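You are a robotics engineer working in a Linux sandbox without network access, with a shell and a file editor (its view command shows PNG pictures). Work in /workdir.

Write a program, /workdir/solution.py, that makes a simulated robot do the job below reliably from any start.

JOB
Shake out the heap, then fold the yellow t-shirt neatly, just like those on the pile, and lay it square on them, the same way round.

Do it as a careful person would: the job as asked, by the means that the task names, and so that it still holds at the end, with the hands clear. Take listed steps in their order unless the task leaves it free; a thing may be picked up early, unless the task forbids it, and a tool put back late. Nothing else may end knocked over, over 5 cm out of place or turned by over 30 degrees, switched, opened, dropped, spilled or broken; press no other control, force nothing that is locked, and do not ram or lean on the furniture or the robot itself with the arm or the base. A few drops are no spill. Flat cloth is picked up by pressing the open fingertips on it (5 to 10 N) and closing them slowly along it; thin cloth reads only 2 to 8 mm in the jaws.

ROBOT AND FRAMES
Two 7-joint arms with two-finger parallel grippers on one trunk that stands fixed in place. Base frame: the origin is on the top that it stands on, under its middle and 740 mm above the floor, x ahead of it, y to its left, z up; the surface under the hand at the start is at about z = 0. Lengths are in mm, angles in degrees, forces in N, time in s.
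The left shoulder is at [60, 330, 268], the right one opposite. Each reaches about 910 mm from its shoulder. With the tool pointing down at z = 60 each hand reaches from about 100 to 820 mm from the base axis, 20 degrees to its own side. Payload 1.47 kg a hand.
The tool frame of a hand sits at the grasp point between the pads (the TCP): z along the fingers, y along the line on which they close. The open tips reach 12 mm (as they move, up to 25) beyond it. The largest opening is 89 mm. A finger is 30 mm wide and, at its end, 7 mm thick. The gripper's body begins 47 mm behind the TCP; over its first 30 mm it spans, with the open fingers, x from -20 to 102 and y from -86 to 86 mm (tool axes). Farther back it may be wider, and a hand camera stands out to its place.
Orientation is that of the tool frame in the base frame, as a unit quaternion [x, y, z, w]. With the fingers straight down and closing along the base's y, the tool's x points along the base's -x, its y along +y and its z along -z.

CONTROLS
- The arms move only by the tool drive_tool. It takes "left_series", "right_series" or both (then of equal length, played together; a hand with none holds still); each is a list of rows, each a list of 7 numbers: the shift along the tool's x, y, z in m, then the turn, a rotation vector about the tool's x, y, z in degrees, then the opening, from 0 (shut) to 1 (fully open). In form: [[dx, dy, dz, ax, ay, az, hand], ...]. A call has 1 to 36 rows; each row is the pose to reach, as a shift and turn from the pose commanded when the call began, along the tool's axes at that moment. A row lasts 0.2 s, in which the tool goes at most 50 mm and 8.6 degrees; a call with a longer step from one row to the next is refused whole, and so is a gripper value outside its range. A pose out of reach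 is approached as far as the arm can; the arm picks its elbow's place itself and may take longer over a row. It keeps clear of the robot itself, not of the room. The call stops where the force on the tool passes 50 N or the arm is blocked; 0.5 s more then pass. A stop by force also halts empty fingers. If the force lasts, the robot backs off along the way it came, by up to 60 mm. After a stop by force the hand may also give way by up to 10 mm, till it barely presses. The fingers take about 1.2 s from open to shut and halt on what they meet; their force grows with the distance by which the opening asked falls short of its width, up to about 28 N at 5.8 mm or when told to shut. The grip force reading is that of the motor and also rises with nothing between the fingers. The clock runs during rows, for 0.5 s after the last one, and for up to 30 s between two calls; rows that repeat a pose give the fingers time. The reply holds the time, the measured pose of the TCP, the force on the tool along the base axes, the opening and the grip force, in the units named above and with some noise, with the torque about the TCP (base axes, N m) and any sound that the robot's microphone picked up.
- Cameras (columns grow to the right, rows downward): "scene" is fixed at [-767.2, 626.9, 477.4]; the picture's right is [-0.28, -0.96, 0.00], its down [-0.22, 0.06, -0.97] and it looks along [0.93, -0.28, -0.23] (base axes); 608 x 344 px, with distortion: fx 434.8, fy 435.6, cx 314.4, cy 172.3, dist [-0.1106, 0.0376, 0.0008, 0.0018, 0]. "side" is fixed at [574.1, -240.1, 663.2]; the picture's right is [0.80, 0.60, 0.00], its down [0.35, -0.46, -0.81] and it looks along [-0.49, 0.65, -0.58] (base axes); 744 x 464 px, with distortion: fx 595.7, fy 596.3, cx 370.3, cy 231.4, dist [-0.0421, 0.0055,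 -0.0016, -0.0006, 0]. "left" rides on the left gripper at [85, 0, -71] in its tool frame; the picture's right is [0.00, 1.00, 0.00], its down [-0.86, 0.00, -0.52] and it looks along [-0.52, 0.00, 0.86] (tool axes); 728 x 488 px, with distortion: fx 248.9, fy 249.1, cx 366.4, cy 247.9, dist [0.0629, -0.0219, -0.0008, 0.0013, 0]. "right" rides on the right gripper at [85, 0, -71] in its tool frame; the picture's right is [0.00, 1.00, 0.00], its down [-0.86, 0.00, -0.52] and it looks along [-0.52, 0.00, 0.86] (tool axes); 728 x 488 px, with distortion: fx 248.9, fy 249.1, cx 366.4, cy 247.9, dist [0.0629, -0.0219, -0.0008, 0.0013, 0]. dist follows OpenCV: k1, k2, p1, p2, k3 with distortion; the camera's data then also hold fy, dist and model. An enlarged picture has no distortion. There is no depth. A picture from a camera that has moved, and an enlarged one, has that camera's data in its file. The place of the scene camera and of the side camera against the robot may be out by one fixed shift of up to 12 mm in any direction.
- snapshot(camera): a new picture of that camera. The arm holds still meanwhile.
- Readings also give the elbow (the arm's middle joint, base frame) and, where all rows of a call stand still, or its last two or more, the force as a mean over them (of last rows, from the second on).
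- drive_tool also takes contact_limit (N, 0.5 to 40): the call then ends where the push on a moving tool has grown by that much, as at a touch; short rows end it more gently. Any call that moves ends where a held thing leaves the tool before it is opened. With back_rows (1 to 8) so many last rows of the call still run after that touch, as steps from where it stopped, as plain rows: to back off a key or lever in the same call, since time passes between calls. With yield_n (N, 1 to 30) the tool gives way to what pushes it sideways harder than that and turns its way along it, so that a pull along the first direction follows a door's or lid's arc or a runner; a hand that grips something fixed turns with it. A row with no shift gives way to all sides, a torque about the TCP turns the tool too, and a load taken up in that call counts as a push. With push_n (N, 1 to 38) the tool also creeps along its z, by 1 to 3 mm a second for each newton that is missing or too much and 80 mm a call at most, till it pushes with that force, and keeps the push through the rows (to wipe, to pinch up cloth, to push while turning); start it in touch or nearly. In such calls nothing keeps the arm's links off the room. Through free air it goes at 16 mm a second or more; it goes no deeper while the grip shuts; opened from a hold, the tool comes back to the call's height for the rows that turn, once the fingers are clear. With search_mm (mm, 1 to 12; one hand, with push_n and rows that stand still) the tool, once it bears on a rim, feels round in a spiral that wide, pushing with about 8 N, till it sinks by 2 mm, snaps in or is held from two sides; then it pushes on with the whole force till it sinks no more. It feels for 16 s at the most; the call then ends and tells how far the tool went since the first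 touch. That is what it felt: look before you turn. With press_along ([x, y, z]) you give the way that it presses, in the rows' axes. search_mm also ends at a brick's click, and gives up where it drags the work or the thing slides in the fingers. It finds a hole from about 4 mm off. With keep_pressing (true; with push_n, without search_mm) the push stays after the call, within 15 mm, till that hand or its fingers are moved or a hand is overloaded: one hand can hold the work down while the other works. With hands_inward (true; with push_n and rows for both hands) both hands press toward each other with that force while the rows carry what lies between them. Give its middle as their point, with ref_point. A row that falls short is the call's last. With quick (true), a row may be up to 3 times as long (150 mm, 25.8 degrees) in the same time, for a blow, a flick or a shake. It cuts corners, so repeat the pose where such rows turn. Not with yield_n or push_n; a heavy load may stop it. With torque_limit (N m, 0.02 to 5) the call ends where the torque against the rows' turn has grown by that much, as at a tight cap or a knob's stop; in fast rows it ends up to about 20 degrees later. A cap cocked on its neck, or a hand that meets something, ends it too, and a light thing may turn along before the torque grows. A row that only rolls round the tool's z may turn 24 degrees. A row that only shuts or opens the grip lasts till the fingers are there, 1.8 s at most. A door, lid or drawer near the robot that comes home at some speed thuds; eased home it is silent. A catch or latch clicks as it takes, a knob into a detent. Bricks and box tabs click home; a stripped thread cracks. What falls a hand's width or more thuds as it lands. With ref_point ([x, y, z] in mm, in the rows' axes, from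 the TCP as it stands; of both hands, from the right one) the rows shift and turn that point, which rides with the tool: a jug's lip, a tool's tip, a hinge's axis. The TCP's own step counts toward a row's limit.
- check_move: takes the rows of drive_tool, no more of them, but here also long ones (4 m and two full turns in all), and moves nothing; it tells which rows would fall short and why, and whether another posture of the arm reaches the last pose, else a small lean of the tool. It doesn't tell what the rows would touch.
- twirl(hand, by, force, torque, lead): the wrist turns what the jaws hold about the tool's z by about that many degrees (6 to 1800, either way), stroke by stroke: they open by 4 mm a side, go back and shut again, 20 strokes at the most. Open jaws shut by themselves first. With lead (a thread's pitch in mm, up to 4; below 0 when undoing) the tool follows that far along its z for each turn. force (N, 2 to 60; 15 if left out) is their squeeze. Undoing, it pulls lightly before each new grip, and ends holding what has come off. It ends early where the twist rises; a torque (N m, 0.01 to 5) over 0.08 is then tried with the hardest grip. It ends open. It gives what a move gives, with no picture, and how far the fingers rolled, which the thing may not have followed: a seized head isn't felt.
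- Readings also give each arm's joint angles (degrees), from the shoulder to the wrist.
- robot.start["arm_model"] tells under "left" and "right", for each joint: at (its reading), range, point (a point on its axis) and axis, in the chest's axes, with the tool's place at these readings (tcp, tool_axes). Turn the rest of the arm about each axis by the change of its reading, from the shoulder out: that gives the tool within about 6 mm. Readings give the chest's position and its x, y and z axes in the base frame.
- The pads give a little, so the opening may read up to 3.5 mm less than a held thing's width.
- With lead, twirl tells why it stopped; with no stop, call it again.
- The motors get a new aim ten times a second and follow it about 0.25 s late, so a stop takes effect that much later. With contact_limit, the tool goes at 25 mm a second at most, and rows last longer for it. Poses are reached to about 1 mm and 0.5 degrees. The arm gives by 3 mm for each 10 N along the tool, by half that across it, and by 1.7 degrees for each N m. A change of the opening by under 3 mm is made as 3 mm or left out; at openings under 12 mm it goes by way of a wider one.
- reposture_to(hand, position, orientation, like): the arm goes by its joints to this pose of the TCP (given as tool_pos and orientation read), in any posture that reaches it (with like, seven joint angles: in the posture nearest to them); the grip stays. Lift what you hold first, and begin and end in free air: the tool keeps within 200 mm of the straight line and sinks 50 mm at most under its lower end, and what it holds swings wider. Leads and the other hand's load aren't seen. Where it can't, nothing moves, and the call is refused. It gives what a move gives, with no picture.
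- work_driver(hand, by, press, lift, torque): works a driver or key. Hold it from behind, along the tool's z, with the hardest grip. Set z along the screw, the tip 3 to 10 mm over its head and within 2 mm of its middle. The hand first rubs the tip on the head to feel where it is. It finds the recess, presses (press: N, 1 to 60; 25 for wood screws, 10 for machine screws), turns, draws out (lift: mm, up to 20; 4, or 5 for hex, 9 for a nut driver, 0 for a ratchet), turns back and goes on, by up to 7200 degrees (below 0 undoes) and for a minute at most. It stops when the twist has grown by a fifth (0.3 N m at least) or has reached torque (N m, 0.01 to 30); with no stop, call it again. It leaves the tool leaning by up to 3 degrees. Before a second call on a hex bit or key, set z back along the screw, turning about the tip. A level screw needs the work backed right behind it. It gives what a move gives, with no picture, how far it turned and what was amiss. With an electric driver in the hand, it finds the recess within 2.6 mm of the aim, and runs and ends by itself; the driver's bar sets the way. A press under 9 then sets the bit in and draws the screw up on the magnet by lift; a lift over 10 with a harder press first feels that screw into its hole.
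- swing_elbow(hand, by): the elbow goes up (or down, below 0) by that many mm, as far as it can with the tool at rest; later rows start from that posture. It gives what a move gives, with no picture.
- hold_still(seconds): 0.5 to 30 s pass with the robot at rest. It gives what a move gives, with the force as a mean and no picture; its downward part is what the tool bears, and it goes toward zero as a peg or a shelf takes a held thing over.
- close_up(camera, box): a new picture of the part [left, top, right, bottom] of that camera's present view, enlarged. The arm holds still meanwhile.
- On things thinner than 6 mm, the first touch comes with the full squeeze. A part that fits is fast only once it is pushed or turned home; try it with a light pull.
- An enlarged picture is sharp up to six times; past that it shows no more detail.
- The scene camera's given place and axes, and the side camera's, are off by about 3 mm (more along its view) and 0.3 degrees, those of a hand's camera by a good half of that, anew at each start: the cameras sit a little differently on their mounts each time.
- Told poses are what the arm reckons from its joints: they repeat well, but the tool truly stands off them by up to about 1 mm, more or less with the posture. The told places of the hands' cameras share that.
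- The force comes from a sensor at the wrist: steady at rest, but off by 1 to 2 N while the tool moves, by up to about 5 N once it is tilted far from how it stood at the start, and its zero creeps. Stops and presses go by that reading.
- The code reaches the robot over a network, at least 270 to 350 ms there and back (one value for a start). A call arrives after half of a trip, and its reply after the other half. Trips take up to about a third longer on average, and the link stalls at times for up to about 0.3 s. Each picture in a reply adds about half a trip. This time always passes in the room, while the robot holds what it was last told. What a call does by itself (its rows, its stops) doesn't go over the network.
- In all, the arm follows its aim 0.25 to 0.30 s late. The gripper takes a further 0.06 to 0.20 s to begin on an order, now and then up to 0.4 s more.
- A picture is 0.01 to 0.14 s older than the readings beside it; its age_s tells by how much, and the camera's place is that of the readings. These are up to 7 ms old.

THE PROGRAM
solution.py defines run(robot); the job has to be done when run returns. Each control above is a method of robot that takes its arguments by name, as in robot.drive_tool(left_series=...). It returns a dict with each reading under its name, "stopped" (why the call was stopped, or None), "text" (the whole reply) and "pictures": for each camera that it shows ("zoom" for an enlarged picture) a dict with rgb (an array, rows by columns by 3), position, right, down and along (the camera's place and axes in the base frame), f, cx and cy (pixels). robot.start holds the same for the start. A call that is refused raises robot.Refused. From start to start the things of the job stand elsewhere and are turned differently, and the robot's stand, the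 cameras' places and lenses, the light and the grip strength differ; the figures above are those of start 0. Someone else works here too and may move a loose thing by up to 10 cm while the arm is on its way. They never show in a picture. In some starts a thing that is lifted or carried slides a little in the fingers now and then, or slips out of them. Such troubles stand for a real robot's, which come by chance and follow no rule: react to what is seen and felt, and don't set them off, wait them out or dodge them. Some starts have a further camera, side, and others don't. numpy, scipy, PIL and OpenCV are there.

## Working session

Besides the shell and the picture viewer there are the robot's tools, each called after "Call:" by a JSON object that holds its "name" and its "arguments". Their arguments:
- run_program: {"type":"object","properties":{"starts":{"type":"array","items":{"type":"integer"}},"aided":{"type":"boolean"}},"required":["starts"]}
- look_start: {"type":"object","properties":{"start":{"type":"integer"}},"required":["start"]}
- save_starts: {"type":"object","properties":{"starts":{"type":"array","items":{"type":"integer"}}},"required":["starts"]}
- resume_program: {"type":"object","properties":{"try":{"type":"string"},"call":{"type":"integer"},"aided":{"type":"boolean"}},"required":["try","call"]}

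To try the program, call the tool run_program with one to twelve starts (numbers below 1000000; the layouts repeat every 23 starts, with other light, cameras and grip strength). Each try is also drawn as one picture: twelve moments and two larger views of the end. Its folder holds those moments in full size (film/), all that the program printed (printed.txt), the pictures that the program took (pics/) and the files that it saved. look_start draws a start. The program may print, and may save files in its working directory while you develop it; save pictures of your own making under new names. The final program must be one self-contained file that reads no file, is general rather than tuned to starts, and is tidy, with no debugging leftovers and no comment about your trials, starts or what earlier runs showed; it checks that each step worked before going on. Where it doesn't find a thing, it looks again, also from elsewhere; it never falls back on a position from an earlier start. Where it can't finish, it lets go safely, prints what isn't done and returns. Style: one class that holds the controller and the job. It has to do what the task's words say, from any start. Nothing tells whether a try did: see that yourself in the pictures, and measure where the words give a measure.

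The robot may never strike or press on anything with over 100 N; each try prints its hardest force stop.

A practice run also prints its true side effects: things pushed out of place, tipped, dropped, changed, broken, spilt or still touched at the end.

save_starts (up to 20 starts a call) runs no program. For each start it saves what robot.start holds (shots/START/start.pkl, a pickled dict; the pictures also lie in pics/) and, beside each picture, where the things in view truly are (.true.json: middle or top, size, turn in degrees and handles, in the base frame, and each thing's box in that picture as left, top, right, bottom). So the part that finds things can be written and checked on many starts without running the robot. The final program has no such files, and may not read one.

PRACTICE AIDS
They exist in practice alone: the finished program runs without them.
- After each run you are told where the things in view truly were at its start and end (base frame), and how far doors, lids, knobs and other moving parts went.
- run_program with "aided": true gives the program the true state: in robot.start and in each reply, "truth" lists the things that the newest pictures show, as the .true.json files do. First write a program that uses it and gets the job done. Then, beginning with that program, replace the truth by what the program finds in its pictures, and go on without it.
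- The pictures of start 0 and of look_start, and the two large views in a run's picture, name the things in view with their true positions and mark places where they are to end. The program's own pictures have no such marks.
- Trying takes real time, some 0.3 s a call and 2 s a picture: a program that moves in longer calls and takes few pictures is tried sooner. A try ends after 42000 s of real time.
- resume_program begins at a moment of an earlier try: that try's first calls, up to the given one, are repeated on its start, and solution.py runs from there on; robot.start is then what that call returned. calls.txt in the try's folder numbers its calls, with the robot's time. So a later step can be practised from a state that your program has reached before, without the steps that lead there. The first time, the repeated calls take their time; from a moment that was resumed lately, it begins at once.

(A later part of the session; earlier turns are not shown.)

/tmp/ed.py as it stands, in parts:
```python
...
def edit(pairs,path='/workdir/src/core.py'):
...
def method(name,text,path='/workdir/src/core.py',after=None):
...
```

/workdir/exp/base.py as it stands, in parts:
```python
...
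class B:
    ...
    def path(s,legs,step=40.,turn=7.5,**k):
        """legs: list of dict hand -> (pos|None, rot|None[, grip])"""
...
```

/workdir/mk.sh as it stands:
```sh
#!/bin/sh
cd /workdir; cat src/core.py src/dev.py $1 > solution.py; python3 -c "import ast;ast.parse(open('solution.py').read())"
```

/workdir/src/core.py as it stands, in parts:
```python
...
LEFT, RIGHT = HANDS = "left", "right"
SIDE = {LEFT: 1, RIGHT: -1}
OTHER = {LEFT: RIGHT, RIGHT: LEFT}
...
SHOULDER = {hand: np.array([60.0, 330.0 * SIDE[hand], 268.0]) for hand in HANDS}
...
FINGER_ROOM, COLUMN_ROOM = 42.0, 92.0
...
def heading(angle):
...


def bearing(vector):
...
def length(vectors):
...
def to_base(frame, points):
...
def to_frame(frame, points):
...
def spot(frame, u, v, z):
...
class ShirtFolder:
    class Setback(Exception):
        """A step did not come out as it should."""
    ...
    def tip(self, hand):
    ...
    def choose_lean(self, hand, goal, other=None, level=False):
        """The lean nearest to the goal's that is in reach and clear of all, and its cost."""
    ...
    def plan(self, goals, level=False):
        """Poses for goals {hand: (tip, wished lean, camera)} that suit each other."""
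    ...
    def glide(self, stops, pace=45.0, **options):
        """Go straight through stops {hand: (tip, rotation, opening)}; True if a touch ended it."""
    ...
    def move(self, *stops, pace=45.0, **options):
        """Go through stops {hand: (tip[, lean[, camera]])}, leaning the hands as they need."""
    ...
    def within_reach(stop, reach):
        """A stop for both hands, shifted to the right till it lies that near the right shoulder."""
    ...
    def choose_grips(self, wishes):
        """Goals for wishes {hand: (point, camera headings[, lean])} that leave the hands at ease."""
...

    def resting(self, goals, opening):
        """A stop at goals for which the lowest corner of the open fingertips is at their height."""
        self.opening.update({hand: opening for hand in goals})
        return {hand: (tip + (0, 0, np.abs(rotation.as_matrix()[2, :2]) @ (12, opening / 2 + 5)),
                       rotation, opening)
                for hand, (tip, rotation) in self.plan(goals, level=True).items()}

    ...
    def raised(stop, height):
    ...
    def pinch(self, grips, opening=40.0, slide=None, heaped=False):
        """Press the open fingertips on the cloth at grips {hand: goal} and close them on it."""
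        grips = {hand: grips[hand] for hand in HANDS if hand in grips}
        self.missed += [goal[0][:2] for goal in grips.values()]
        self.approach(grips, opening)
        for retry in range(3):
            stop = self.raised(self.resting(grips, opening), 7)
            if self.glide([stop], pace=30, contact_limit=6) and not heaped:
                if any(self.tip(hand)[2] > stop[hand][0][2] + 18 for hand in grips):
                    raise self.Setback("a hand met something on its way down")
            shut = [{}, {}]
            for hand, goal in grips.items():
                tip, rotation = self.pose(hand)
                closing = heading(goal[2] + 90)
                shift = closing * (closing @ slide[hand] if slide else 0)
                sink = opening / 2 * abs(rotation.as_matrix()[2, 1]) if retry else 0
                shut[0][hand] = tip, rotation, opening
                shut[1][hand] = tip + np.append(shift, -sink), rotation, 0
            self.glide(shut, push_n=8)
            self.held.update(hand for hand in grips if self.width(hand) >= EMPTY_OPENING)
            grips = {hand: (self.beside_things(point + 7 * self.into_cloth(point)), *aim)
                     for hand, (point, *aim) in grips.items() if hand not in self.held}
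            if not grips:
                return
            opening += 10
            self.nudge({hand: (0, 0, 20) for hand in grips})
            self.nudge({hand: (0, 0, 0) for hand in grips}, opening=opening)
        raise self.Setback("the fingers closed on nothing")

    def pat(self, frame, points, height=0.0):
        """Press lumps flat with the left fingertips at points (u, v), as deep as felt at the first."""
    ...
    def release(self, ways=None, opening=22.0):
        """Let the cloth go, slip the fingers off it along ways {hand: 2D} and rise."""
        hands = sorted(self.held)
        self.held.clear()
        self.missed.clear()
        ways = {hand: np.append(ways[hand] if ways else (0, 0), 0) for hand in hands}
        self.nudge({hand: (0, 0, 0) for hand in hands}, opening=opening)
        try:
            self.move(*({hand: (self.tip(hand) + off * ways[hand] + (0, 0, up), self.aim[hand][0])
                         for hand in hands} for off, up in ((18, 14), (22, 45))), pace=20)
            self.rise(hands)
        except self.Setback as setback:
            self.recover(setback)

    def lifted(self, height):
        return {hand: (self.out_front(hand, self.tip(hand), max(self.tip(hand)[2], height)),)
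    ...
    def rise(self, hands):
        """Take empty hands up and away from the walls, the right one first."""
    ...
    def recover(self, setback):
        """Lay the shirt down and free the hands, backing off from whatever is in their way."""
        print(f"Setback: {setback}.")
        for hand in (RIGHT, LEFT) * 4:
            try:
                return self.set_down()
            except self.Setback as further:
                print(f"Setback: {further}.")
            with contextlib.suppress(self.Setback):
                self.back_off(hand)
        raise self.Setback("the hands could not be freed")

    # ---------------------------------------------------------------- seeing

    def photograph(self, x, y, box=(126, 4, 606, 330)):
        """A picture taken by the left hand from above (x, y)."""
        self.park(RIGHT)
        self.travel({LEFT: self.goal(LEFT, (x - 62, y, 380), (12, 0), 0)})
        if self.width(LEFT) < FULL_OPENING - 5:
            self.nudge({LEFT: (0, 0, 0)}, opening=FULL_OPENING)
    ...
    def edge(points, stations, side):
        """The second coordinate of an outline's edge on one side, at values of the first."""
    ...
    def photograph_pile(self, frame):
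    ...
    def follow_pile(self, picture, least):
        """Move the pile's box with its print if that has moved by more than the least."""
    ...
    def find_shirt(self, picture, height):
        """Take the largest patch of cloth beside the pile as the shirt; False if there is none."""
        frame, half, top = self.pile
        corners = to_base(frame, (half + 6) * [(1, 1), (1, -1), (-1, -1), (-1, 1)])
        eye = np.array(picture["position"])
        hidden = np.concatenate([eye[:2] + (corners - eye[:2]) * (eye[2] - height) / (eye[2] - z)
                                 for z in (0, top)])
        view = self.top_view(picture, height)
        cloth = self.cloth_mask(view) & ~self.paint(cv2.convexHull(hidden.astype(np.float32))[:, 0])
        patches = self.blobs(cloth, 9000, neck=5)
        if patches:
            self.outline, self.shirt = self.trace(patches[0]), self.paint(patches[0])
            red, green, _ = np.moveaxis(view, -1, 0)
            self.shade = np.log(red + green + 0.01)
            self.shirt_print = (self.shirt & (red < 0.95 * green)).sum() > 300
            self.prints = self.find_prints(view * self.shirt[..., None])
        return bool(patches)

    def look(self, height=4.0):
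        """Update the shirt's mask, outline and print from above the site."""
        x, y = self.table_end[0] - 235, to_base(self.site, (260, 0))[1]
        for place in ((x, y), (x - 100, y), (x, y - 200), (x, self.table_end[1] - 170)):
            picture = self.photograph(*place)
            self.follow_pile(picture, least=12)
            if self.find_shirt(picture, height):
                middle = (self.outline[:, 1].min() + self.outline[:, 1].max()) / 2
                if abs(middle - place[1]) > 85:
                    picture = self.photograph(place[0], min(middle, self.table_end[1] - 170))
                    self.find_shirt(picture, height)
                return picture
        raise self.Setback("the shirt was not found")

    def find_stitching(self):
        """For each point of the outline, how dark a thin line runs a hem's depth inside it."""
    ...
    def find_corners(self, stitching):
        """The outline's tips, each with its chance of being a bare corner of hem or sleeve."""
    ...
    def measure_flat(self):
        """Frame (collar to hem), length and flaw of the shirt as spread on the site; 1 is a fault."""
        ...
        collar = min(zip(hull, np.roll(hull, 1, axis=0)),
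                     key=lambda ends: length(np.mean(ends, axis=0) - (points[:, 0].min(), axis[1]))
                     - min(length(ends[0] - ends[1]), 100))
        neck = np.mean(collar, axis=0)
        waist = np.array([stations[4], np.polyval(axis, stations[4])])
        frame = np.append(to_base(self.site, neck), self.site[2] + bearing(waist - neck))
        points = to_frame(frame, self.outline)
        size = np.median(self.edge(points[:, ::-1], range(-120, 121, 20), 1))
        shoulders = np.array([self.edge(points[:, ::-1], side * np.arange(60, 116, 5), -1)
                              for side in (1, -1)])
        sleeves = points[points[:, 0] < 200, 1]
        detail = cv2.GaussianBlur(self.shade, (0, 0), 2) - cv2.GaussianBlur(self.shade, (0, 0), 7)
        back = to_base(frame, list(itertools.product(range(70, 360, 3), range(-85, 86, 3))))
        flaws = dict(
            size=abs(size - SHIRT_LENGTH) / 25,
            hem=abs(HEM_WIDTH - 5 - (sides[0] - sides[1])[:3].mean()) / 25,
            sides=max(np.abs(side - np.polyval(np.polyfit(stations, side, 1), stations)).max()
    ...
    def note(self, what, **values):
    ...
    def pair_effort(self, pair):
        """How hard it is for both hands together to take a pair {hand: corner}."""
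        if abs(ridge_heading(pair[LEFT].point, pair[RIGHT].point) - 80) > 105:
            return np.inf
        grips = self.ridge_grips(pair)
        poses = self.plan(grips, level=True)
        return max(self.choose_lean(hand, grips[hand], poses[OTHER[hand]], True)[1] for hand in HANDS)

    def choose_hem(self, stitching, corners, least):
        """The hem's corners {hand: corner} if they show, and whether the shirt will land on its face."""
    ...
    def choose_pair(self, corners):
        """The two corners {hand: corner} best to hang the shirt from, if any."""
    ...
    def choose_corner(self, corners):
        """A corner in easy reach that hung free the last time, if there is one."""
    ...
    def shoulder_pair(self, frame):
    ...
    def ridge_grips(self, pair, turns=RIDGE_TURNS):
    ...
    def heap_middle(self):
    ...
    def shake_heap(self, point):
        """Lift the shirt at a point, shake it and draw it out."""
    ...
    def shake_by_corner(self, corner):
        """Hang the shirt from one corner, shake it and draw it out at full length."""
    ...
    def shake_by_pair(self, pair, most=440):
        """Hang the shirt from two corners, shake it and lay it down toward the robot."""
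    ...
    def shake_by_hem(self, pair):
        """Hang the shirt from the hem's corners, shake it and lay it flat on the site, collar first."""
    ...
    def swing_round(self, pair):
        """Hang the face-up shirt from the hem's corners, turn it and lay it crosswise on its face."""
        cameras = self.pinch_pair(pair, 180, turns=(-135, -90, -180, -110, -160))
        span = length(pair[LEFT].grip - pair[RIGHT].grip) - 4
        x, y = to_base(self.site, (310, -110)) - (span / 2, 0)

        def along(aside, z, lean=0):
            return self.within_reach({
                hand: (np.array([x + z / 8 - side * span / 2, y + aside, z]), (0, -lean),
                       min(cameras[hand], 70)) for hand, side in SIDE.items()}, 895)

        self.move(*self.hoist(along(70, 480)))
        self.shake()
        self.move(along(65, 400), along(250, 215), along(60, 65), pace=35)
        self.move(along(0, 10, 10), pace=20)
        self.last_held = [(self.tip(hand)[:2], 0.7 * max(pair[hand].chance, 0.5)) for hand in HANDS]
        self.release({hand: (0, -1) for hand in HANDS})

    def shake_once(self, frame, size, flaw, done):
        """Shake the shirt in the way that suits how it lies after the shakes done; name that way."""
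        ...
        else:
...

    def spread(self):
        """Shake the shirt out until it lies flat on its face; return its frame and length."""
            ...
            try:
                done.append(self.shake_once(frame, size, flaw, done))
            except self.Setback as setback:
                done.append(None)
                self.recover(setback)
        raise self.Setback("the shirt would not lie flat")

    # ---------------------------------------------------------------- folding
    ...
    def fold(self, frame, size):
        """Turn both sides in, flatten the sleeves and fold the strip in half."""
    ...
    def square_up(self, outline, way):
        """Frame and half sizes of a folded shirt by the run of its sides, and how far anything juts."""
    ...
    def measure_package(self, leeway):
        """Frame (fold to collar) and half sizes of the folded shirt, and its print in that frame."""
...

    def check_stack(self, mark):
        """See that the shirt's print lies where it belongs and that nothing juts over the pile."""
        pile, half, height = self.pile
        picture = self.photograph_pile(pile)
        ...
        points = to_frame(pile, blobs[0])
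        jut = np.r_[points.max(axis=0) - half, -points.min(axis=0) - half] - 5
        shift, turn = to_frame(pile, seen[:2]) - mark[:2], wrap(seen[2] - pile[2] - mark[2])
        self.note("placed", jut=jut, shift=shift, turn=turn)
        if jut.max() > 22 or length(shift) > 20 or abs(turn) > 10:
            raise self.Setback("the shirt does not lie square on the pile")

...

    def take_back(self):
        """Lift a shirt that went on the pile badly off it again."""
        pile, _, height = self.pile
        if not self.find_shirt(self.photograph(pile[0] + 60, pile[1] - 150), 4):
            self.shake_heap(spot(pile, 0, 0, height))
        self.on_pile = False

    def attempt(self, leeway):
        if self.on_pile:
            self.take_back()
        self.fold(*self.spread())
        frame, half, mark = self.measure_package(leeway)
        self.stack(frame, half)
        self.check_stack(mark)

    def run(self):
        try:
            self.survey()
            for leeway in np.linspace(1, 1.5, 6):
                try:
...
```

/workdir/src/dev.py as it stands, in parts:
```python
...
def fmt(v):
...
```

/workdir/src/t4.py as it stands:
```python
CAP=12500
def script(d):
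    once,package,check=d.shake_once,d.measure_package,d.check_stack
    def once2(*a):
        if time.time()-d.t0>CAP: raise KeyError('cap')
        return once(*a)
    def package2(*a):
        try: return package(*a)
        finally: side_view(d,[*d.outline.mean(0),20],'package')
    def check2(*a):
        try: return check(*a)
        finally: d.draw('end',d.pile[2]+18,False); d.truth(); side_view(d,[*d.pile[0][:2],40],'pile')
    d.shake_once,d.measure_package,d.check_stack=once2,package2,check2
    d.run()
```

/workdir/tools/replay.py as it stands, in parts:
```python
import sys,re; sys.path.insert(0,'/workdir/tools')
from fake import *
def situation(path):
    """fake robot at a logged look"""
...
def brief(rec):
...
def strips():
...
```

```bash
cd /workdir; cp src/core.py exp/core_v8.py; cat > /tmp/e.py <<'E'
import sys; sys.path.insert(0,'/workdir/tools')
from ed import *
edit([
("""            stop = self.raised(self.resting(grips, opening), 7)
            if self.glide([stop], pace=30, contact_limit=6) and not heaped:
""","""            stop = self.raised(self.resting(grips, opening), 7)
            descent = [stop] if retry else [self.raised(stop, 45), stop]
            if self.glide(descent, pace=30, contact_limit=6) and not heaped:
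"""),
("""        try:
            self.move(*({hand: (self.tip(hand) + off * ways[hand] + (0, 0, up), self.aim[hand][0])
                         for hand in hands} for off, up in ((18, 14), (22, 45))), pace=20)
            self.rise(hands)
        except self.Setback as setback:
            self.recover(setback)
""","""        with self.recovering():
            self.move(*({hand: (self.tip(hand) + off * ways[hand] + (0, 0, up), self.aim[hand][0])
                         for hand in hands} for off, up in ((18, 14), (22, 45))), pace=20)
            self.rise(hands)
"""),
("""        raise self.Setback("the hands could not be freed")
""","""        raise self.Setback("the hands could not be freed")

    @contextlib.contextmanager
    def recovering(self):
        try:
            yield
        except self.Setback as setback:
            self.recover(setback)
"""),
("for z in (0, top)])","for z in (0, top + 45 * self.on_pile)])"),
("""        x, y = self.table_end[0] - 235, to_base(self.site, (260, 0))[1]
""","""        x, y = self.lookout()
"""),
("""    def look(self, height=4.0):
""","""    def lookout(self):
        return self.table_end[0] - 235, to_base(self.site, (260, 0))[1]

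    def look(self, height=4.0):
"""),
("turns=(-135, -90, -180, -110, -160))","turns=(-135, -90, -180, -110, -160, -70))"),
("""            try:
                done.append(self.shake_once(frame, size, flaw, done))
            except self.Setback as setback:
                done.append(None)
                self.recover(setback)
""","""            way = "setback"
            with self.recovering():
                way = self.shake_once(frame, flaw, done)
            done.append(way)
"""),
])
method('shake_once','''    def shake_once(self, frame, flaw, done):
        """Shake the shirt in the way that suits how it lies after the shakes done; name that way."""
        if not self.last_held or done[-3:].count("setback") == 3:
            self.shake_heap(self.heap_middle())
            return "heap"
        before, last = done[-2:]
        laid_out = flaw < (3 if last == "hem" else 1.2)
        stitching = self.find_stitching()
        corners = self.find_corners(stitching)
        self.note("corners", corners=corners, hem="", stitching=stitching)
        hem = self.choose_hem(stitching, corners, 2 if laid_out or last == "hem" else -0.7)
        if not hem and last == "swing":
            hem = self.choose_hem(stitching, [corner for corner in corners if corner.held], -7)
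        if hem:
            pair, lands_on_face = hem
            if not lands_on_face and last not in ("swing", "setback"):
                self.swing_round(pair)
                return "swing"
            if not (last == "hem" and (laid_out or before == "hem")):
                self.shake_by_hem(pair)
                return "hem"
        if laid_out or flaw < 3 and (before, last) == ("hem", "shoulders"):
            self.shake_by_pair(self.shoulder_pair(frame), most=0)
            return "shoulders"
        if pair := self.choose_pair(corners):
            self.shake_by_pair(pair)
        elif corner := self.choose_corner(corners):
            self.shake_by_corner(corner)
        else:
            self.shake_heap(self.heap_middle())
        return "corners"
''')
method('stack','''    def package_grips(self, frame, half):
        """Grips at both sides of the folded shirt, nearer the fold where the hands lack room."""
        points = to_frame(frame, self.outline)
        inward = {hand: -side * heading(frame[2] + 90) for hand, side in SIDE.items()}
        choices = []
        for nearer in range(0, 41, 8):
            u = 78 - nearer - half[0]
            grips = self.choose_grips({
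                hand: (spot(frame, u, self.edge(points, [u], side)[0] - 4 * side, 0),
                       frame[2] - side * np.array([0, 20]), 15 * inward[hand])
                for hand, side in SIDE.items()})
            tried = any(length(grips[LEFT][0][:2] - point) < 12 for point in self.missed)
            choices.append((self.effort(grips) + 0.8 * nearer + 100 * tried, grips))
        return min(choices, key=lambda choice: choice[0])[1]

    def stack(self, frame, half):
        """Carry the folded shirt by its sides and lay it on the pile, collar first."""
        self.follow_pile(self.photograph_pile(self.pile[0]), least=4)
        pile, pile_half, height = self.pile
        column = to_frame(pile, SHOULDER[LEFT][:2])
        away = np.clip(column, -pile_half, pile_half) - column
        shift = np.clip(COLUMN_ROOM - length(away), 0, 12) * heading(bearing(away))
        pile = np.append(to_base(pile, shift + (9, -1)), pile[2])
        self.pinch(self.package_grips(frame, half), opening=48,
                   slide={hand: -20 * side * heading(frame[2] + 90) for hand, side in SIDE.items()})
        holds = {hand: to_frame(frame, self.tip(hand)[:2]) for hand in HANDS}
        turns = {hand: self.aim[hand][1] - frame[2] for hand in HANDS}
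        longer = max(half[0] - holds[LEFT][0] - 150, 0)
        clear = height + longer + 160
        # On the way the left hand keeps far enough out for its elbow to stay off the wall.
        midway = (2 * frame + pile) / 3
        detour = max(SHOULDER[LEFT][0] + 345 - to_base(midway, holds[LEFT])[0], 40)

        def over(place, ahead, z, slack=0):
            return self.within_reach({
                hand: (spot(place, u + ahead, v - SIDE[hand] * slack, z),
                       -15 * SIDE[hand] * heading(place[2] + 90), place[2] + turns[hand])
                for hand, (u, v) in holds.items()}, 919)

        self.move(over(frame, 5, 70, 1), over(frame, 20 + longer, clear, 2), pace=25)
        self.on_pile = True
        self.move(over(midway, detour, clear, 2), over(pile, 75 + longer, clear, 2), pace=30)
        self.move(over(pile, 75 + longer, height + longer + 115, 2), over(pile, 40, height + 75, 1),
                  over(pile, 0, height + 42), over(pile, -22, height + 26), pace=15)
        self.move(over(pile, 0, height + 20, -2), pace=10)
        self.release({hand: SIDE[hand] * heading(pile[2] + 90) for hand in HANDS}, opening=32)
        self.pat(pile, [(u, v) for v, way in ((-55, 1), (0, -1), (55, 1))
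                        for u in (36, -4, -44, -94)[::way]], height)
''')
edit([
("""        grips = self.ridge_grips(pair)
        poses = self.plan(grips, level=True)
        return max(self.choose_lean(hand, grips[hand], poses[OTHER[hand]], True)[1] for hand in HANDS)
""","""        return self.effort(self.ridge_grips(pair))
"""),
("""    def resting(self, goals, opening):
""","""    def effort(self, grips):
        poses = self.plan(grips, level=True)
        return max(self.choose_lean(hand, grips[hand], poses[OTHER[hand]], level=True)[1]
                   for hand in HANDS)

    def resting(self, goals, opening):
"""),
('''    def check_stack(self, mark):
        """See that the shirt's print lies where it belongs and that nothing juts over the pile."""
''','''    def check_stack(self, mark, leeway):
        """See that the shirt's print lies where it belongs and that nothing juts over the pile."""
        if self.find_shirt(self.photograph(*self.lookout()), 4):
            self.on_pile = False
            raise self.Setback("the shirt lies beside the pile")
'''),
("""        jut = np.r_[points.max(axis=0) - half, -points.min(axis=0) - half] - 5
""","""        jut = np.array([points.max(axis=0), -points.min(axis=0)]) - half - (5, 0)
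"""),
("""        if jut.max() > 22 or length(shift) > 20 or abs(turn) > 10:
""","""        if max(jut.max() / 21, jut.sum(axis=0).max() / 25, length(shift) / 18, abs(turn) / 10) > leeway:
"""),
])
method('take_back','''    def take_back(self):
        """Lift a shirt that went on the pile badly off it again."""
        pile, _, height = self.pile
        if not self.find_shirt(self.photograph(*self.lookout()), 4):
            self.shake_heap(spot(pile, 0, -20, height))
        self.on_pile = False
''')
method('attempt','''    def attempt(self, leeway):
        if self.on_pile:
            self.take_back()
        self.fold(*self.spread())
        for _ in range(3):
            frame, half, mark = self.measure_package(leeway)
            with self.recovering():
                self.stack(frame, half)
            if self.on_pile:
                return self.check_stack(mark, leeway)
        raise self.Setback("the folded shirt could not be picked up")
''')
E
python3 /tmp/e.py; python3 tools/chain.py stack 2>&1 | cut -c1-170 | awk 'NR%2==0'; cat > /tmp/k.py <<'E'
import sys; sys.path.insert(0,'/workdir/tools')
from replay import *
for s in ('048_start128/v11','048_start137/v12','048_start132/v08','048_start126/v06','048_start128/v07'):
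    f,rec=situation(s); p=f.pinch; f.pinch=lambda g,**k:(print(fmt(g)),p(g,**k))
    fr,size,flaw=f.measure_flat(); done=['hem','shoulders'] if 'v07' in s else ['corners','corners'] if '126' in s else ['corners','swing']
    try: print(s,f.shake_once(fr,flaw,done),brief(rec))
    except f.Setback as e: print(s,e,brief(rec))
    L=open(f'/workdir/runs/{s[:-4]}/log.txt').read(); print(L[L.index('# look '+s[-3:]):].split('\n')[1][:110])
E
python3 /tmp/k.py
```

```text
45 11 533 stack [0,0] apart  28 hands  62 elbow   9 j2 -58 room   7 own  89 re 185-372 lean 19 p 17 | room  19 own 192 re 278-589 lean 15 p 15
45 16 580 stack [9,9] apart  30 hands  53 elbow  60 j2 -52 room   4 own 117 re 186-382 lean 16 p 15 | room   7 own 190 re 282-623 lean 35 p 35
45 20 533 stack [2,2] apart  27 hands  53 elbow   9 j2 -51 room   4 own 104 re 183-383 lean 19 p 15 | room   8 own 192 re 355-592 lean 15 p 15
45 22 734 stack [1,1] apart  28 hands  71 elbow 244 j2 -41 room   7 own 143 re 252-410 lean 15 p 15 | room  10 own 192 re 371-629 lean 43 p 34
46 71 635 stack [8,28] apart  26 hands  53 elbow 155 j2 -51 room   5 own 149 re 201-385 lean 18 p 15 | room   4 own 192 re 371-628 lean 26 p 26
46 72 537 stack [-5,-5] apart  29 hands  39 elbow  36 j2 -58 room   9 own  85 re 186-372 lean 15 p 15 | room  34 own 192 re 363-603 lean 15 p 15
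46 75 738 stack [-2,-2] apart  44 hands  44 elbow 198 j2 -28 room   5 own 195 re 269-446 lean 20 p 15 | room   8 own 192 re 371-639 lean 70 p 15
46 76 631 stack [6,6] apart  49 hands  49 elbow 127 j2 -40 room   7 own 146 re 194-413 lean 15 p 15 | room   6 own 192 re 319-627 lean 35 p 35
46 79 732 stack [8,8] apart -22 hands  44 elbow 260 j2 -40 room   6 own 134 re 210-413 lean 20 p 15 | room   4 own 192 re 371-629 lean 66 p 22
46 81 533 stack [-5,-5] apart  37 hands  37 elbow   4 j2 -42 room   7 own 126 re 191-401 lean 16 p 15 | room  32 own 192 re 333-622 lean 20 p 15
46 88 529 stack [2,2] apart  32 hands  32 elbow  27 j2 -42 room   7 own 137 re 208-400 lean 15 p 15 | room  13 own 192 re 371-625 lean 20 p 15
48 121 737 stack [3,3] apart  35 hands  41 elbow 206 j2 -31 room   4 own 158 re 228-455 lean 20 p 15 | room   5 own 192 re 371-639 lean 70 p 15
48 130 532 stack [8,28] apart  46 hands  49 elbow   9 j2 -50 room  15 own  94 re 186-384 lean 17 p 15 | room   8 own 192 re 324-602 lean 15 p 15
48 132 734 stack [-2,-2] apart  28 hands  28 elbow 219 j2 -31 room   7 own 175 re 246-434 lean 15 p 15 | room   7 own 192 re 371-639 lean 68 p 15
48 135 533 stack [2,2] apart  36 hands  36 elbow  12 j2 -51 room  12 own 106 re 193-382 lean 15 p 15 | room   8 own 192 re 356-604 lean 15 p 15Traceback (most recent call last):
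  File "/tmp/k.py", line 6, in <module>
    try: print(s,f.shake_once(fr,flaw,done),brief(rec))
                 ~~~~~~~~~~~~^^^^^^^^^^^^^^
  File "/workdir/src/core.py", line 1084, in shake_once
    self.shake_by_hem(pair)
    ~~~~~~~~~~~~~~~~~^^^^^^
  File "/workdir/src/core.py", line 1031, in shake_by_hem
    cameras = self.pinch_pair(pair, self.site[2] + 90)
  File "/workdir/src/core.py", line 977, in pinch_pair
    self.pinch(grips, opening=36)
    ~~~~~~~~~~^^^^^^^^^^^^^^^^^^^
  File "/tmp/k.py", line 4, in <lambda>
    f,rec=situation(s); p=f.pinch; f.pinch=lambda g,**k:(print(fmt(g)),p(g,**k))
                                                               ~~~^^^
  File "/workdir/tools/off.py", line 10, in fmt
    def fmt(v): return str(np.round(np.array(v,float)).astype(int).tolist()).replace(' ','')
                                    ~~~~~~~~^^^^^^^^^
TypeError: float() argument must be a string or a real number, not 'dict'
```

```bash
cd /workdir; sed -i 's/print(fmt(g))/print([(fmt(a[0]),round(a[2])) for a in g.values()])/' /tmp/k.py; python3 /tmp/k.py; cat > /tmp/k2.py <<'E'
import sys; sys.path.insert(0,'/workdir/tools')
from replay import *
for s in strips():
    d,v=s.split('/'); s=f'{d}/v{int(v[1:])+1:02d}'
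    if not glob.glob(f'/workdir/runs/{s}_look.pkl'): continue
    f,rec=situation(s); E=[]; e=f.effort; f.effort=lambda g:(E.append(e(g)),E[-1])[1]
    f.package_grips(*f.square_up(f.outline,f.site[2])[:2])
    if E[0]>5: print(s,fmt(f.pile[0]),fmt(E))
E
python3 /tmp/k2.py
```

```text
[('[537,103,0]', 70), ('[287,111,0]', 0)]
048_start128/v11 hem apart  24 hands  55 elbow 105 j2 -49 room  14 own 135 re 340-530 lean 20 p  0 | room  23 own 192 re 371-626 lean 20 p  0
[156 434s r5960] # truth own=[[551,126,27],[300,160,22],[295,230,1],[574,150,9]] neck=[398,109,4] open=0.4 top
[('[528,195,0]', 62), ('[322,199,0]', -8)]
048_start137/v12 hem apart  19 hands  19 elbow 188 j2 -42 room   9 own 158 re 372-544 lean 20 p 11 | room   8 own 192 re 371-629 lean 25 p  5
[172 468s r6902] # truth own=[[540,196,39],[361,237,7],[344,371,1],[577,255,2]] neck=[419,286,7] open=0.4 top=
[('[548,195,0]', 89), ('[277,204,0]', -1)]
048_start132/v08 hem apart  18 hands  73 elbow 190 j2 -44 room  14 own 151 re 365-540 lean 20 p  5 | room   9 own 192 re 371-628 lean 27 p  0
[98 261s r3743] # truth own=[[566,189,21],[617,311,2],[351,311,1],[281,188,1]] neck=[256,397,6] open=0.5 top=4
[('[383,259,0]', -126), ('[150,244,0]', -61)]
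048_start126/v06 swing apart  28 hands  42 elbow   7 j2 -38 room  24 own 163 re 255-568 lean 10 p  0 | room  20 own 192 re 371-628 lean 28 p 22
[68 183s r2555] # truth own=[[142,229,26],[381,264,22],[526,27,2],[309,-46,1]] neck=[335,-122,8] open=0.6 top=
[('[187,257,0]', 129), ('[261,45,0]', 109)]
048_start128/v07 shoulders apart  13 hands  13 elbow  45 j2 -54 room  55 own  15 re 184-614 lean 25 p 25 | room  58 own 192 re 304-628 lean 40 p 16
[88 233s r2969] # truth own=[[542,314,15],[600,164,12],[311,-4,1],[253,339,2]] neck=[182,139,2] open=0.7 top=3
045_start1/v09 [232,585,0] [38,26,15,15,15,15]
045_start11/v23 [281,376,7] [30,30,33,38,38,38]
045_start13/v23 [254,484,-4] [84,87,84,66,53,45]
045_start16/v14 [297,431,4] [91,74,62,47,47,47]
045_start16/v23 [297,431,4] [32,34,26,21,21,21]
045_start20/v13 [322,373,0] [40,31,27,18,21,21]
045_start21/v20 [350,382,-5] [15,21,21,21,23,27]
045_start22/v14 [204,573,7] [48,42,41,41,32,27]
046_start69/v22 [233,577,9] [31,27,26,24,20,20]
046_start71/v11 [266,492,-2] [55,58,50,42,32,28]
046_start71/v24 [266,492,-2] [60,49,44,32,32,21]
046_start72/v24 [280,379,5] [15,15,15,15,15,15]
046_start73/v11 [289,578,10] [41,35,33,32,24,15]
046_start75/v15 [339,602,0] [15,15,15,15,15,15]
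046_start75/v28 [339,602,0] [31,21,15,15,15,15]
046_start76/v15 [362,474,1] [125,112,92,74,64,48]
046_start78/v20 [323,374,7] [20,15,15,15,15,15]
046_start79/v13 [181,586,-6] [86,65,55,48,39,32]
046_start79/v24 [178,593,-5] [16,15,15,15,15,15]
046_start81/v13 [369,364,8] [23,23,28,28,28,35]
046_start83/v18 [249,438,-4] [33,24,15,21,21,21]
046_start88/v15 [365,388,3] [15,15,15,15,15,15]
048_start116/v11 [229,581,1] [42,41,37,38,28,17]
048_start121/v14 [338,603,0] [41,36,28,19,15,15]
048_start123/v14 [246,483,-3] [67,58,50,46,44,43]
048_start130/v24 [326,367,4] [39,24,15,15,18,20]
048_start131/v13 [299,434,4] [15,15,15,20,21,21]
048_start132/v16 [330,575,11] [15,15,15,15,15,15]
048_start133/v11 [272,383,0] [50,42,37,31,21,15]
048_start135/v13 [319,371,0] [24,15,15,15,15,21]
048_start136/v14 [350,379,-5] [15,15,15,15,15,15]
```

```bash
cd /workdir; cat > /tmp/e.py <<'E'
import sys; sys.path.insert(0,'/workdir/tools')
from ed import *
edit([
("choices.append((self.effort(grips) + 0.8 * nearer + 100 * tried, grips))","choices.append((max(self.effort(grips), 52) + nearer / 2 + 100 * tried, grips))"),
("over(pile, -22, height + 26)","over(pile, longer / 2 - 22, height + 26)"),
("""                except self.Setback as setback:
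                    self.recover(setback)
            print(""","""                except self.Setback as setback:
                    self.recover(setback)
                if time.monotonic() > self.deadline:
                    break
            print("""),
])
E
python3 /tmp/e.py; python3 tools/chain.py stack 2>&1 | cut -c1-200 | grep -E "no room|meet|apart +-|79|123| 76 | 13 "; python3 tools/fake.py 14,10,7,2 stack,half,right,left | cut -c1-220; sed -i 's/^CAP=.*/CAP=15500/' src/t4.py; ./mk.sh src/t4.py
```

```text
45 13 630 stack [9,9] apart  27 hands  48 elbow 128 j2 -53 room   5 own 139 re 185-382 lean 18 p 15 | room   8 own 192 re 320-626 lean 41 p 41
45 16 580 stack [5,5] apart  41 hands  48 elbow  65 j2 -52 room   4 own 123 re 186-382 lean 15 p 15 | room   6 own 192 re 371-626 lean 20 p 15
46 76 631 stack [6,6] apart  49 hands  49 elbow 127 j2 -40 room   7 own 146 re 194-413 lean 15 p 15 | room   6 own 192 re 319-627 lean 35 p 35
46 78 533 stack [1,1] apart  47 hands  47 elbow  13 j2 -50 room   7 own 113 re 198-384 lean 15 p 15 | room   5 own 192 re 360-614 lean 15 p 15
46 79 732 stack [8,8] apart   8 hands  43 elbow 255 j2 -40 room   6 own 134 re 232-413 lean 18 p 15 | room   4 own 192 re 371-629 lean 60 p 39
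46 79 732 stack [-3,-3] apart  10 hands  37 elbow 240 j2 -40 room   5 own 135 re 228-413 lean 18 p 15 | room   5 own 192 re 371-630 lean 69 p 15
46 83 585 stack [4,4] apart  28 hands  37 elbow  76 j2 -59 room   3 own 128 re 192-372 lean 16 p 15 | room   8 own 192 re 347-627 lean 22 p 22
46 88 529 stack [2,2] apart  32 hands  32 elbow  27 j2 -42 room   7 own 138 re 208-400 lean 15 p 15 | room  13 own 192 re 371-625 lean 20 p 15
48 123 632 stack [7,7] apart  27 hands  45 elbow 127 j2 -54 room   2 own 138 re 190-381 lean 15 p 15 | room  10 own 192 re 325-627 lean 34 p 34
14 site [205,95,16] pile [251,435,-6]
 right 16s cpu1.4 apart  21 room   7 el   8 reach 403-556 lean 45 j6   5 j7  75 p  0/ 0 | room  14 el 290 reach 293-598 lean 50 j6  16 j7  50 p  7/ 2 
 left  16s cpu1.6 apart  29 room  16 el  82 reach 412-567 lean 50 j6  33 j7  48 p  0/ 0 | room  23 el 315 reach 322-567 lean 50 j6 -20 j7  57 p  0/ 0 
 half  22s cpu1.4 apart   8 room   7 el  -9 reach 185-531 lean 43 j6  39 j7 145 p 26/ 4 | room   8 el 223 reach 303-628 lean 34 j6  18 j7 112 p 14/ 1 
 stack 47s cpu3.2 apart  27 room   5 el  83 reach 184-372 lean 30 j6  13 j7  53 p 15/15 | room   4 el 284 reach 348-619 lean 25 j6  -4 j7  81 p 25/14 
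10 site [220,265,10] pile [177,584,-6]
 right 16s cpu1.9 apart  17 room   9 el  70 reach 435-491 lean 50 j6  31 j7  56 p  5/ 3 | room  12 el 264 reach 371-616 lean 35 j6  33 j7  50 p  5/ 2 
 left  16s cpu1.4 apart  12 room   7 el 176 reach 435-482 lean 49 j6  39 j7  23 p  0/ 0 | room  24 el 229 reach 371-626 lean 50 j6 -15 j7  51 p 27/18 
 half  21s cpu1.2 apart  19 room   8 el 152 reach 185-553 lean 40 j6  46 j7  58 p 26/ 3 | room   8 el 229 reach 371-628 lean 28 j6  31 j7 127 p  7/ 2 
 stack 49s cpu2.4 apart  20 room   4 el 237 reach 163-413 lean 35 j6  24 j7 134 p 15/15 | room   7 el 194 reach 371-631 lean 57 j6  -3 j7  98 p 34/14 
7 site [210,140,16] pile [365,474,1]
 right 16s cpu1.9 apart  27 room   7 el  16 reach 408-539 lean 50 j6  10 j7  71 p  0/ 0 | room  19 el 236 reach 316-623 lean 50 j6  13 j7  49 p 11/ 1 
 left  16s cpu1.9 apart  22 room  11 el 116 reach 420-551 lean 50 j6  34 j7  43 p  0/ 0 | room  23 el 267 reach 359-611 lean 50 j6 -19 j7  58 p  0/ 0 
 half  22s cpu2.5 apart   5 room   7 el  16 reach 179-533 lean 43 j6  42 j7 144 p 31/ 2 | room   7 el 239 reach 325-628 lean 30 j6  13 j7 115 p 18/ 4 
 stack 46s cpu3.0 apart  45 room   8 el 116 reach 189-414 lean 15 j6  16 j7  42 p 15/15 | room   9 el 239 reach 344-628 lean 39 j6 -25 j7  68 p 39/14 
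2 site [215,165,10] pile [266,489,-3]
 right 16s cpu1.2 apart  25 room   9 el  15 reach 435-523 lean 50 j6  19 j7  67 p  5/ 3 | room  15 el 242 reach 351-622 lean 45 j6  25 j7  52 p  5/ 2 
 left  16s cpu0.9 apart  14 room   8 el 115 reach 436-531 lean 49 j6  36 j7  36 p  0/ 0 | room  23 el 237 reach 363-630 lean 50 j6 -24 j7  64 p  5/ 1 
 half  23s cpu1.3 apart   6 room   8 el  24 reach 172-530 lean 44 j6  45 j7 150 p 44/ 3 | room   8 el 242 reach 333-625 lean 31 j6  10 j7 123 p 25/ 1 
 stack 46s cpu2.7 apart  28 room   6 el 160 reach 191-385 lean 25 j6  19 j7  59 p 15/15 | room   8 el 251 reach 371-627 lean 30 j6  -8 j7  79 p 30/15 
```

Call:
{"name": "run_program", "arguments": {"starts": [230,232,233,237,238,240,242,243,244,245,247,249], "aided": false}}

```text
start 230: the program ran to its end; ended at 453 s after 175 calls; force stops 0; side effects: none; picture: runs/049_start230/film.png
truly, at the start (base frame, mm): yellow t-shirt middle [343.0, 320.0, 28.0], its own corners (two of the hem, then the upper outer ends) [[292.0, 362.0, 2.0], [283.0, 270.0, 2.0], [300.0, 233.0, 1.0], [336.0, 413.0, 1.0]], the middle of its top edge [426.0, 260.0, 2.0], 21% lying open; address label middle [495.0, 90.0, 75.0], turned -90.0 degrees; label feeder middle [521.0, 90.0, 38.0], turned -90.0 degrees; folded yellow t-shirt middle [235.0, 574.0, 31.0], turned -82.0 degrees; brown carton left top flap middle [382.0, -75.0, 8.0], turned to 0.0 degrees (shut 90.0, open 0.0); folded yellow t-shirt middle [241.0, 579.0, 10.0], turned -82.0 degrees; brown carton left wall middle [295.0, -75.0, 8.0], turned to 2.0 degrees (shut 90.0, open 0.0); brown carton front top flap middle [386.0, -105.0, 2.0], turned to 0.0 degrees (shut 90.0, open 0.0); brown carton middle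 [295.0, -105.0, 2.0], turned -90.0 degrees; brown carton left bottom flap middle [208.0, -75.0, 8.0], turned to 0.0 degrees (shut 90.0, open 0.0); brown carton front bottom flap middle [204.0, -105.0, 2.0], turned to 0.0 degrees (shut 90.0, open 0.0)
truly, at the end (base frame, mm): yellow t-shirt middle [223.0, 572.0, 53.0], its own corners (two of the hem, then the upper outer ends) [[282.0, 625.0, 48.0], [296.0, 496.0, 51.0], [250.0, 531.0, 48.0], [237.0, 596.0, 50.0]], the middle of its top edge [344.0, 588.0, 43.0], 30% lying open; brown carton back top flap middle [386.0, -265.0, 11.0], turned to 0.0 degrees (shut 90.0, open 0.0); brown carton back wall middle [295.0, -265.0, 11.0], turned to 178.0 degrees (shut 90.0, open 0.0); brown carton back bottom flap middle [204.0, -265.0, 11.0], turned to 0.0 degrees (shut 90.0, open 0.0); brown carton right bottom flap middle [207.0, -295.0, 5.0], turned to -0.0 degrees (shut 90.0, open 0.0); folded yellow t-shirt middle [238.0, 574.0, 31.0], turned -82.0 degrees; brown carton front top flap middle [386.0, -105.0, 2.0], turned to 0.0 degrees (shut 90.0, open 0.0); brown carton middle [295.0, -105.0, 2.0], turned -90.0 degrees; brown carton left top flap middle [382.0, -75.0, 8.0], turned to 0.0 degrees (shut 90.0, open 0.0); brown carton left wall middle [295.0, -75.0, 8.0], turned to 2.0 degrees (shut 90.0, open 0.0); folded yellow t-shirt middle [244.0, 579.0, 10.0], turned -82.0 degrees; brown carton front bottom flap middle [204.0, -105.0, 2.0], turned to 0.0 degrees (shut 90.0, open 0.0); brown carton left bottom flap middle [208.0, -75.0, 8.0], turned to 0.0 degrees (shut 90.0, open 0.0)
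truly, parts that move: brown carton left top flap turns from 90 (shut) to 0 (open) degrees: 0 at the start, 0 to 0 on the way, 0 at the end; brown carton left wall turns from 90 (shut) to 0 (open) degrees: 2 at the start, 2 to 2 on the way, 2 at the end; brown carton front top flap turns from 90 (shut) to 0 (open) degrees: 0 at the start, 0 to 0 on the way, 0 at the end; brown carton left bottom flap turns from 90 (shut) to 0 (open) degrees: 0 at the start, 0 to 0 on the way, 0 at the end; brown carton front bottom flap turns from 90 (shut) to 0 (open) degrees: 0 at the start, 0 to 0 on the way, 0 at the end; brown carton back top flap turns from 90 (shut) to 0 (open) degrees: 0 at the start, 0 to 0 on the way, 0 at the end; brown carton back wall turns from 90 (shut) to 0 (open) degrees: 178 at the start, 178 to 178 on the way, 178 at the end; brown carton back bottom flap turns from 90 (shut) to 0 (open) degrees: 0 at the start, 0 to 0 on the way, 0 at the end
The shirt lies folded on the pile.

start 232: the program ran to its end; ended at 1097 s after 414 calls; force stops 0; side effects: none; picture: runs/049_start232/film.png
truly, at the start (base frame, mm): yellow t-shirt middle [246.0, 215.0, 28.0], its own corners (two of the hem, then the upper outer ends) [[185.0, 241.0, 2.0], [203.0, 151.0, 2.0], [230.0, 120.0, 1.0], [212.0, 302.0, 1.0]], the middle of its top edge [342.0, 182.0, 2.0], 20% lying open; address label middle [495.0, -10.0, 75.0], turned -90.0 degrees; label feeder middle [521.0, -10.0, 38.0], turned -90.0 degrees; folded yellow t-shirt middle [266.0, 489.0, 31.0], turned -93.0 degrees; brown carton left top flap middle [382.0, -175.0, 8.0], turned to 0.0 degrees (shut 90.0, open 0.0); folded yellow t-shirt middle [270.0, 486.0, 10.0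], turned -93.0 degrees; brown carton front top flap middle [386.0, -205.0, 2.0], turned to 0.0 degrees (shut 90.0, open 0.0); brown carton left wall middle [295.0, -175.0, 8.0], turned to 2.0 degrees (shut 90.0, open 0.0); brown carton middle [295.0, -205.0, 2.0], turned -90.0 degrees; brown carton left bottom flap middle [207.0, -175.0, 8.0], turned to 0.0 degrees (shut 90.0, open 0.0); brown carton front bottom flap middle [204.0, -205.0, 2.0], turned to 0.0 degrees (shut 90.0, open 0.0)
truly, at the end (base frame, mm): yellow t-shirt middle [412.0, 214.0, 7.0], its own corners (two of the hem, then the upper outer ends) [[605.0, 270.0, 18.0], [628.0, 222.0, 15.0], [314.0, 146.0, 12.0], [308.0, 246.0, 15.0]], the middle of its top edge [222.0, 176.0, 2.0], 50% lying open; brown carton back top flap middle [386.0, -365.0, 11.0], turned to 0.0 degrees (shut 90.0, open 0.0); brown carton back wall middle [295.0, -365.0, 11.0], turned to 178.0 degrees (shut 90.0, open 0.0); brown carton front top flap middle [386.0, -205.0, 2.0], turned to 0.0 degrees (shut 90.0, open 0.0); brown carton middle [295.0, -205.0, 2.0], turned -90.0 degrees; brown carton left top flap middle [382.0, -175.0, 8.0], turned to 0.0 degrees (shut 90.0, open 0.0); brown carton left wall middle [295.0, -175.0, 8.0], turned to 2.0 degrees (shut 90.0, open 0.0); brown carton back bottom flap middle [204.0, -365.0, 11.0], turned to 0.0 degrees (shut 90.0, open 0.0); brown carton front bottom flap middle [204.0, -205.0, 2.0], turned to 0.0 degrees (shut 90.0, open 0.0); brown carton left bottom flap middle [207.0, -175.0, 8.0], turned to 0.0 degrees (shut 90.0, open 0.0); address label middle [495.0, -10.0, 75.0], turned -90.0 degrees; label feeder middle [521.0, -10.0, 38.0], turned -90.0 degrees
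truly, parts that move: brown carton left top flap turns from 90 (shut) to 0 (open) degrees: 0 at the start, 0 to 0 on the way, 0 at the end; brown carton front top flap turns from 90 (shut) to 0 (open) degrees: 0 at the start, 0 to 0 on the way, 0 at the end; brown carton left wall turns from 90 (shut) to 0 (open) degrees: 2 at the start, 2 to 2 on the way, 2 at the end; brown carton left bottom flap turns from 90 (shut) to 0 (open) degrees: 0 at the start, 0 to 0 on the way, 0 at the end; brown carton front bottom flap turns from 90 (shut) to 0 (open) degrees: 0 at the start, 0 to 0 on the way, 0 at the end; brown carton back top flap turns from 90 (shut) to 0 (open) degrees: 0 at the start, 0 to 0 on the way, 0 at the end; brown carton back wall turns from 90 (shut) to 0 (open) degrees: 178 at the start, 178 to 178 on the way, 178 at the end; brown carton back bottom flap turns from 90 (shut) to 0 (open) degrees: 0 at the start, 0 to 0 on the way, 0 at the end
Setback: the shirt is not folded like those on the pile.
Setback: the hands would meet.
KeyError: 'cap'

start 233: the program ran to its end; ended at 673 s after 260 calls; force stops 0; side effects: none; picture: runs/049_start233/film.png
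truly, at the start (base frame, mm): yellow t-shirt middle [260.0, 105.0, 28.0], its own corners (two of the hem, then the upper outer ends) [[195.0, 114.0, 2.0], [235.0, 31.0, 2.0], [269.0, 8.0, 1.0], [205.0, 180.0, 1.0]], the middle of its top edge [362.0, 98.0, 2.0], 20% lying open; folded yellow t-shirt middle [277.0, 375.0, 31.0], turned -85.0 degrees; address label middle [495.0, -110.0, 75.0], turned -90.0 degrees; folded yellow t-shirt middle [284.0, 379.0, 10.0], turned -85.0 degrees; label feeder middle [521.0, -110.0, 38.0], turned -90.0 degrees
truly, at the end (base frame, mm): yellow t-shirt middle [264.0, 376.0, 53.0], its own corners (two of the hem, then the upper outer ends) [[348.0, 424.0, 51.0], [318.0, 327.0, 55.0], [296.0, 346.0, 52.0], [275.0, 384.0, 49.0]], the middle of its top edge [381.0, 398.0, 43.0], 29% lying open; brown carton left top flap middle [382.0, -275.0, 8.0], turned to 0.0 degrees (shut 90.0, open 0.0); brown carton left wall middle [295.0, -275.0, 8.0], turned to 2.0 degrees (shut 90.0, open 0.0); brown carton front top flap middle [386.0, -305.0, 2.0], turned to 0.0 degrees (shut 90.0, open 0.0); brown carton middle [295.0, -305.0, 2.0], turned -90.0 degrees; address label middle [495.0, -110.0, 75.0], turned -90.0 degrees; brown carton left bottom flap middle [207.0, -275.0, 8.0], turned to 0.0 degrees (shut 90.0, open 0.0); brown carton front bottom flap middle [204.0, -305.0, 2.0], turned to 0.0 degrees (shut 90.0, open 0.0); brown carton back top flap middle [386.0, -465.0, 11.0], turned to 0.0 degrees (shut 90.0, open 0.0); brown carton back wall middle [295.0, -465.0, 11.0], turned to 178.0 degrees (shut 90.0, open 0.0); folded yellow t-shirt middle [286.0, 377.0, 31.0], turned -84.0 degrees; brown carton back bottom flap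 middle [203.0, -465.0, 11.0], turned to 0.0 degrees (shut 90.0, open 0.0); label feeder middle [521.0, -110.0, 38.0], turned -90.0 degrees; folded yellow t-shirt middle [292.0, 380.0, 10.0], turned -84.0 degrees
truly, parts that move: brown carton left top flap turns from 90 (shut) to 0 (open) degrees: 0 at the start, 0 to 0 on the way, 0 at the end; brown carton left wall turns from 90 (shut) to 0 (open) degrees: 2 at the start, 2 to 2 on the way, 2 at the end; brown carton front top flap turns from 90 (shut) to 0 (open) degrees: 0 at the start, 0 to 0 on the way, 0 at the end; brown carton left bottom flap turns from 90 (shut) to 0 (open) degrees: 0 at the start, 0 to 0 on the way, 0 at the end; brown carton front bottom flap turns from 90 (shut) to 0 (open) degrees: 0 at the start, 0 to 0 on the way, 0 at the end; brown carton back top flap turns from 90 (shut) to 0 (open) degrees: 0 at the start, 0 to 0 on the way, 0 at the end; brown carton back wall turns from 90 (shut) to 0 (open) degrees: 178 at the start, 178 to 178 on the way, 178 at the end; brown carton back bottom flap turns from 90 (shut) to 0 (open) degrees: 0 at the start, 0 to 0 on the way, 0 at the end
The shirt lies folded on the pile.

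start 237: the program ran to its end; ended at 747 s after 279 calls; force stops 0; side effects: none; picture: runs/049_start237/film.png
truly, at the start (base frame, mm): yellow t-shirt middle [266.0, 172.0, 28.0], its own corners (two of the hem, then the upper outer ends) [[201.0, 181.0, 2.0], [242.0, 99.0, 2.0], [276.0, 76.0, 1.0], [210.0, 247.0, 1.0]], the middle of its top edge [368.0, 167.0, 2.0], 20% lying open; address label middle [495.0, -10.0, 75.0], turned -90.0 degrees; folded yellow t-shirt middle [365.0, 474.0, 31.0], turned -89.0 degrees; folded yellow t-shirt middle [371.0, 474.0, 10.0], turned -89.0 degrees; label feeder middle [521.0, -10.0, 38.0], turned -90.0 degrees; brown carton left top flap middle [382.0, -175.0, 8.0], turned to 0.0 degrees (shut 90.0, open 0.0); brown carton front top flap middle [386.0, -205.0, 2.0], turned to 0.0 degrees (shut 90.0, open 0.0); brown carton left wall middle [295.0, -175.0, 8.0], turned to 2.0 degrees (shut 90.0, open 0.0); brown carton middle [295.0, -205.0, 2.0], turned -90.0 degrees
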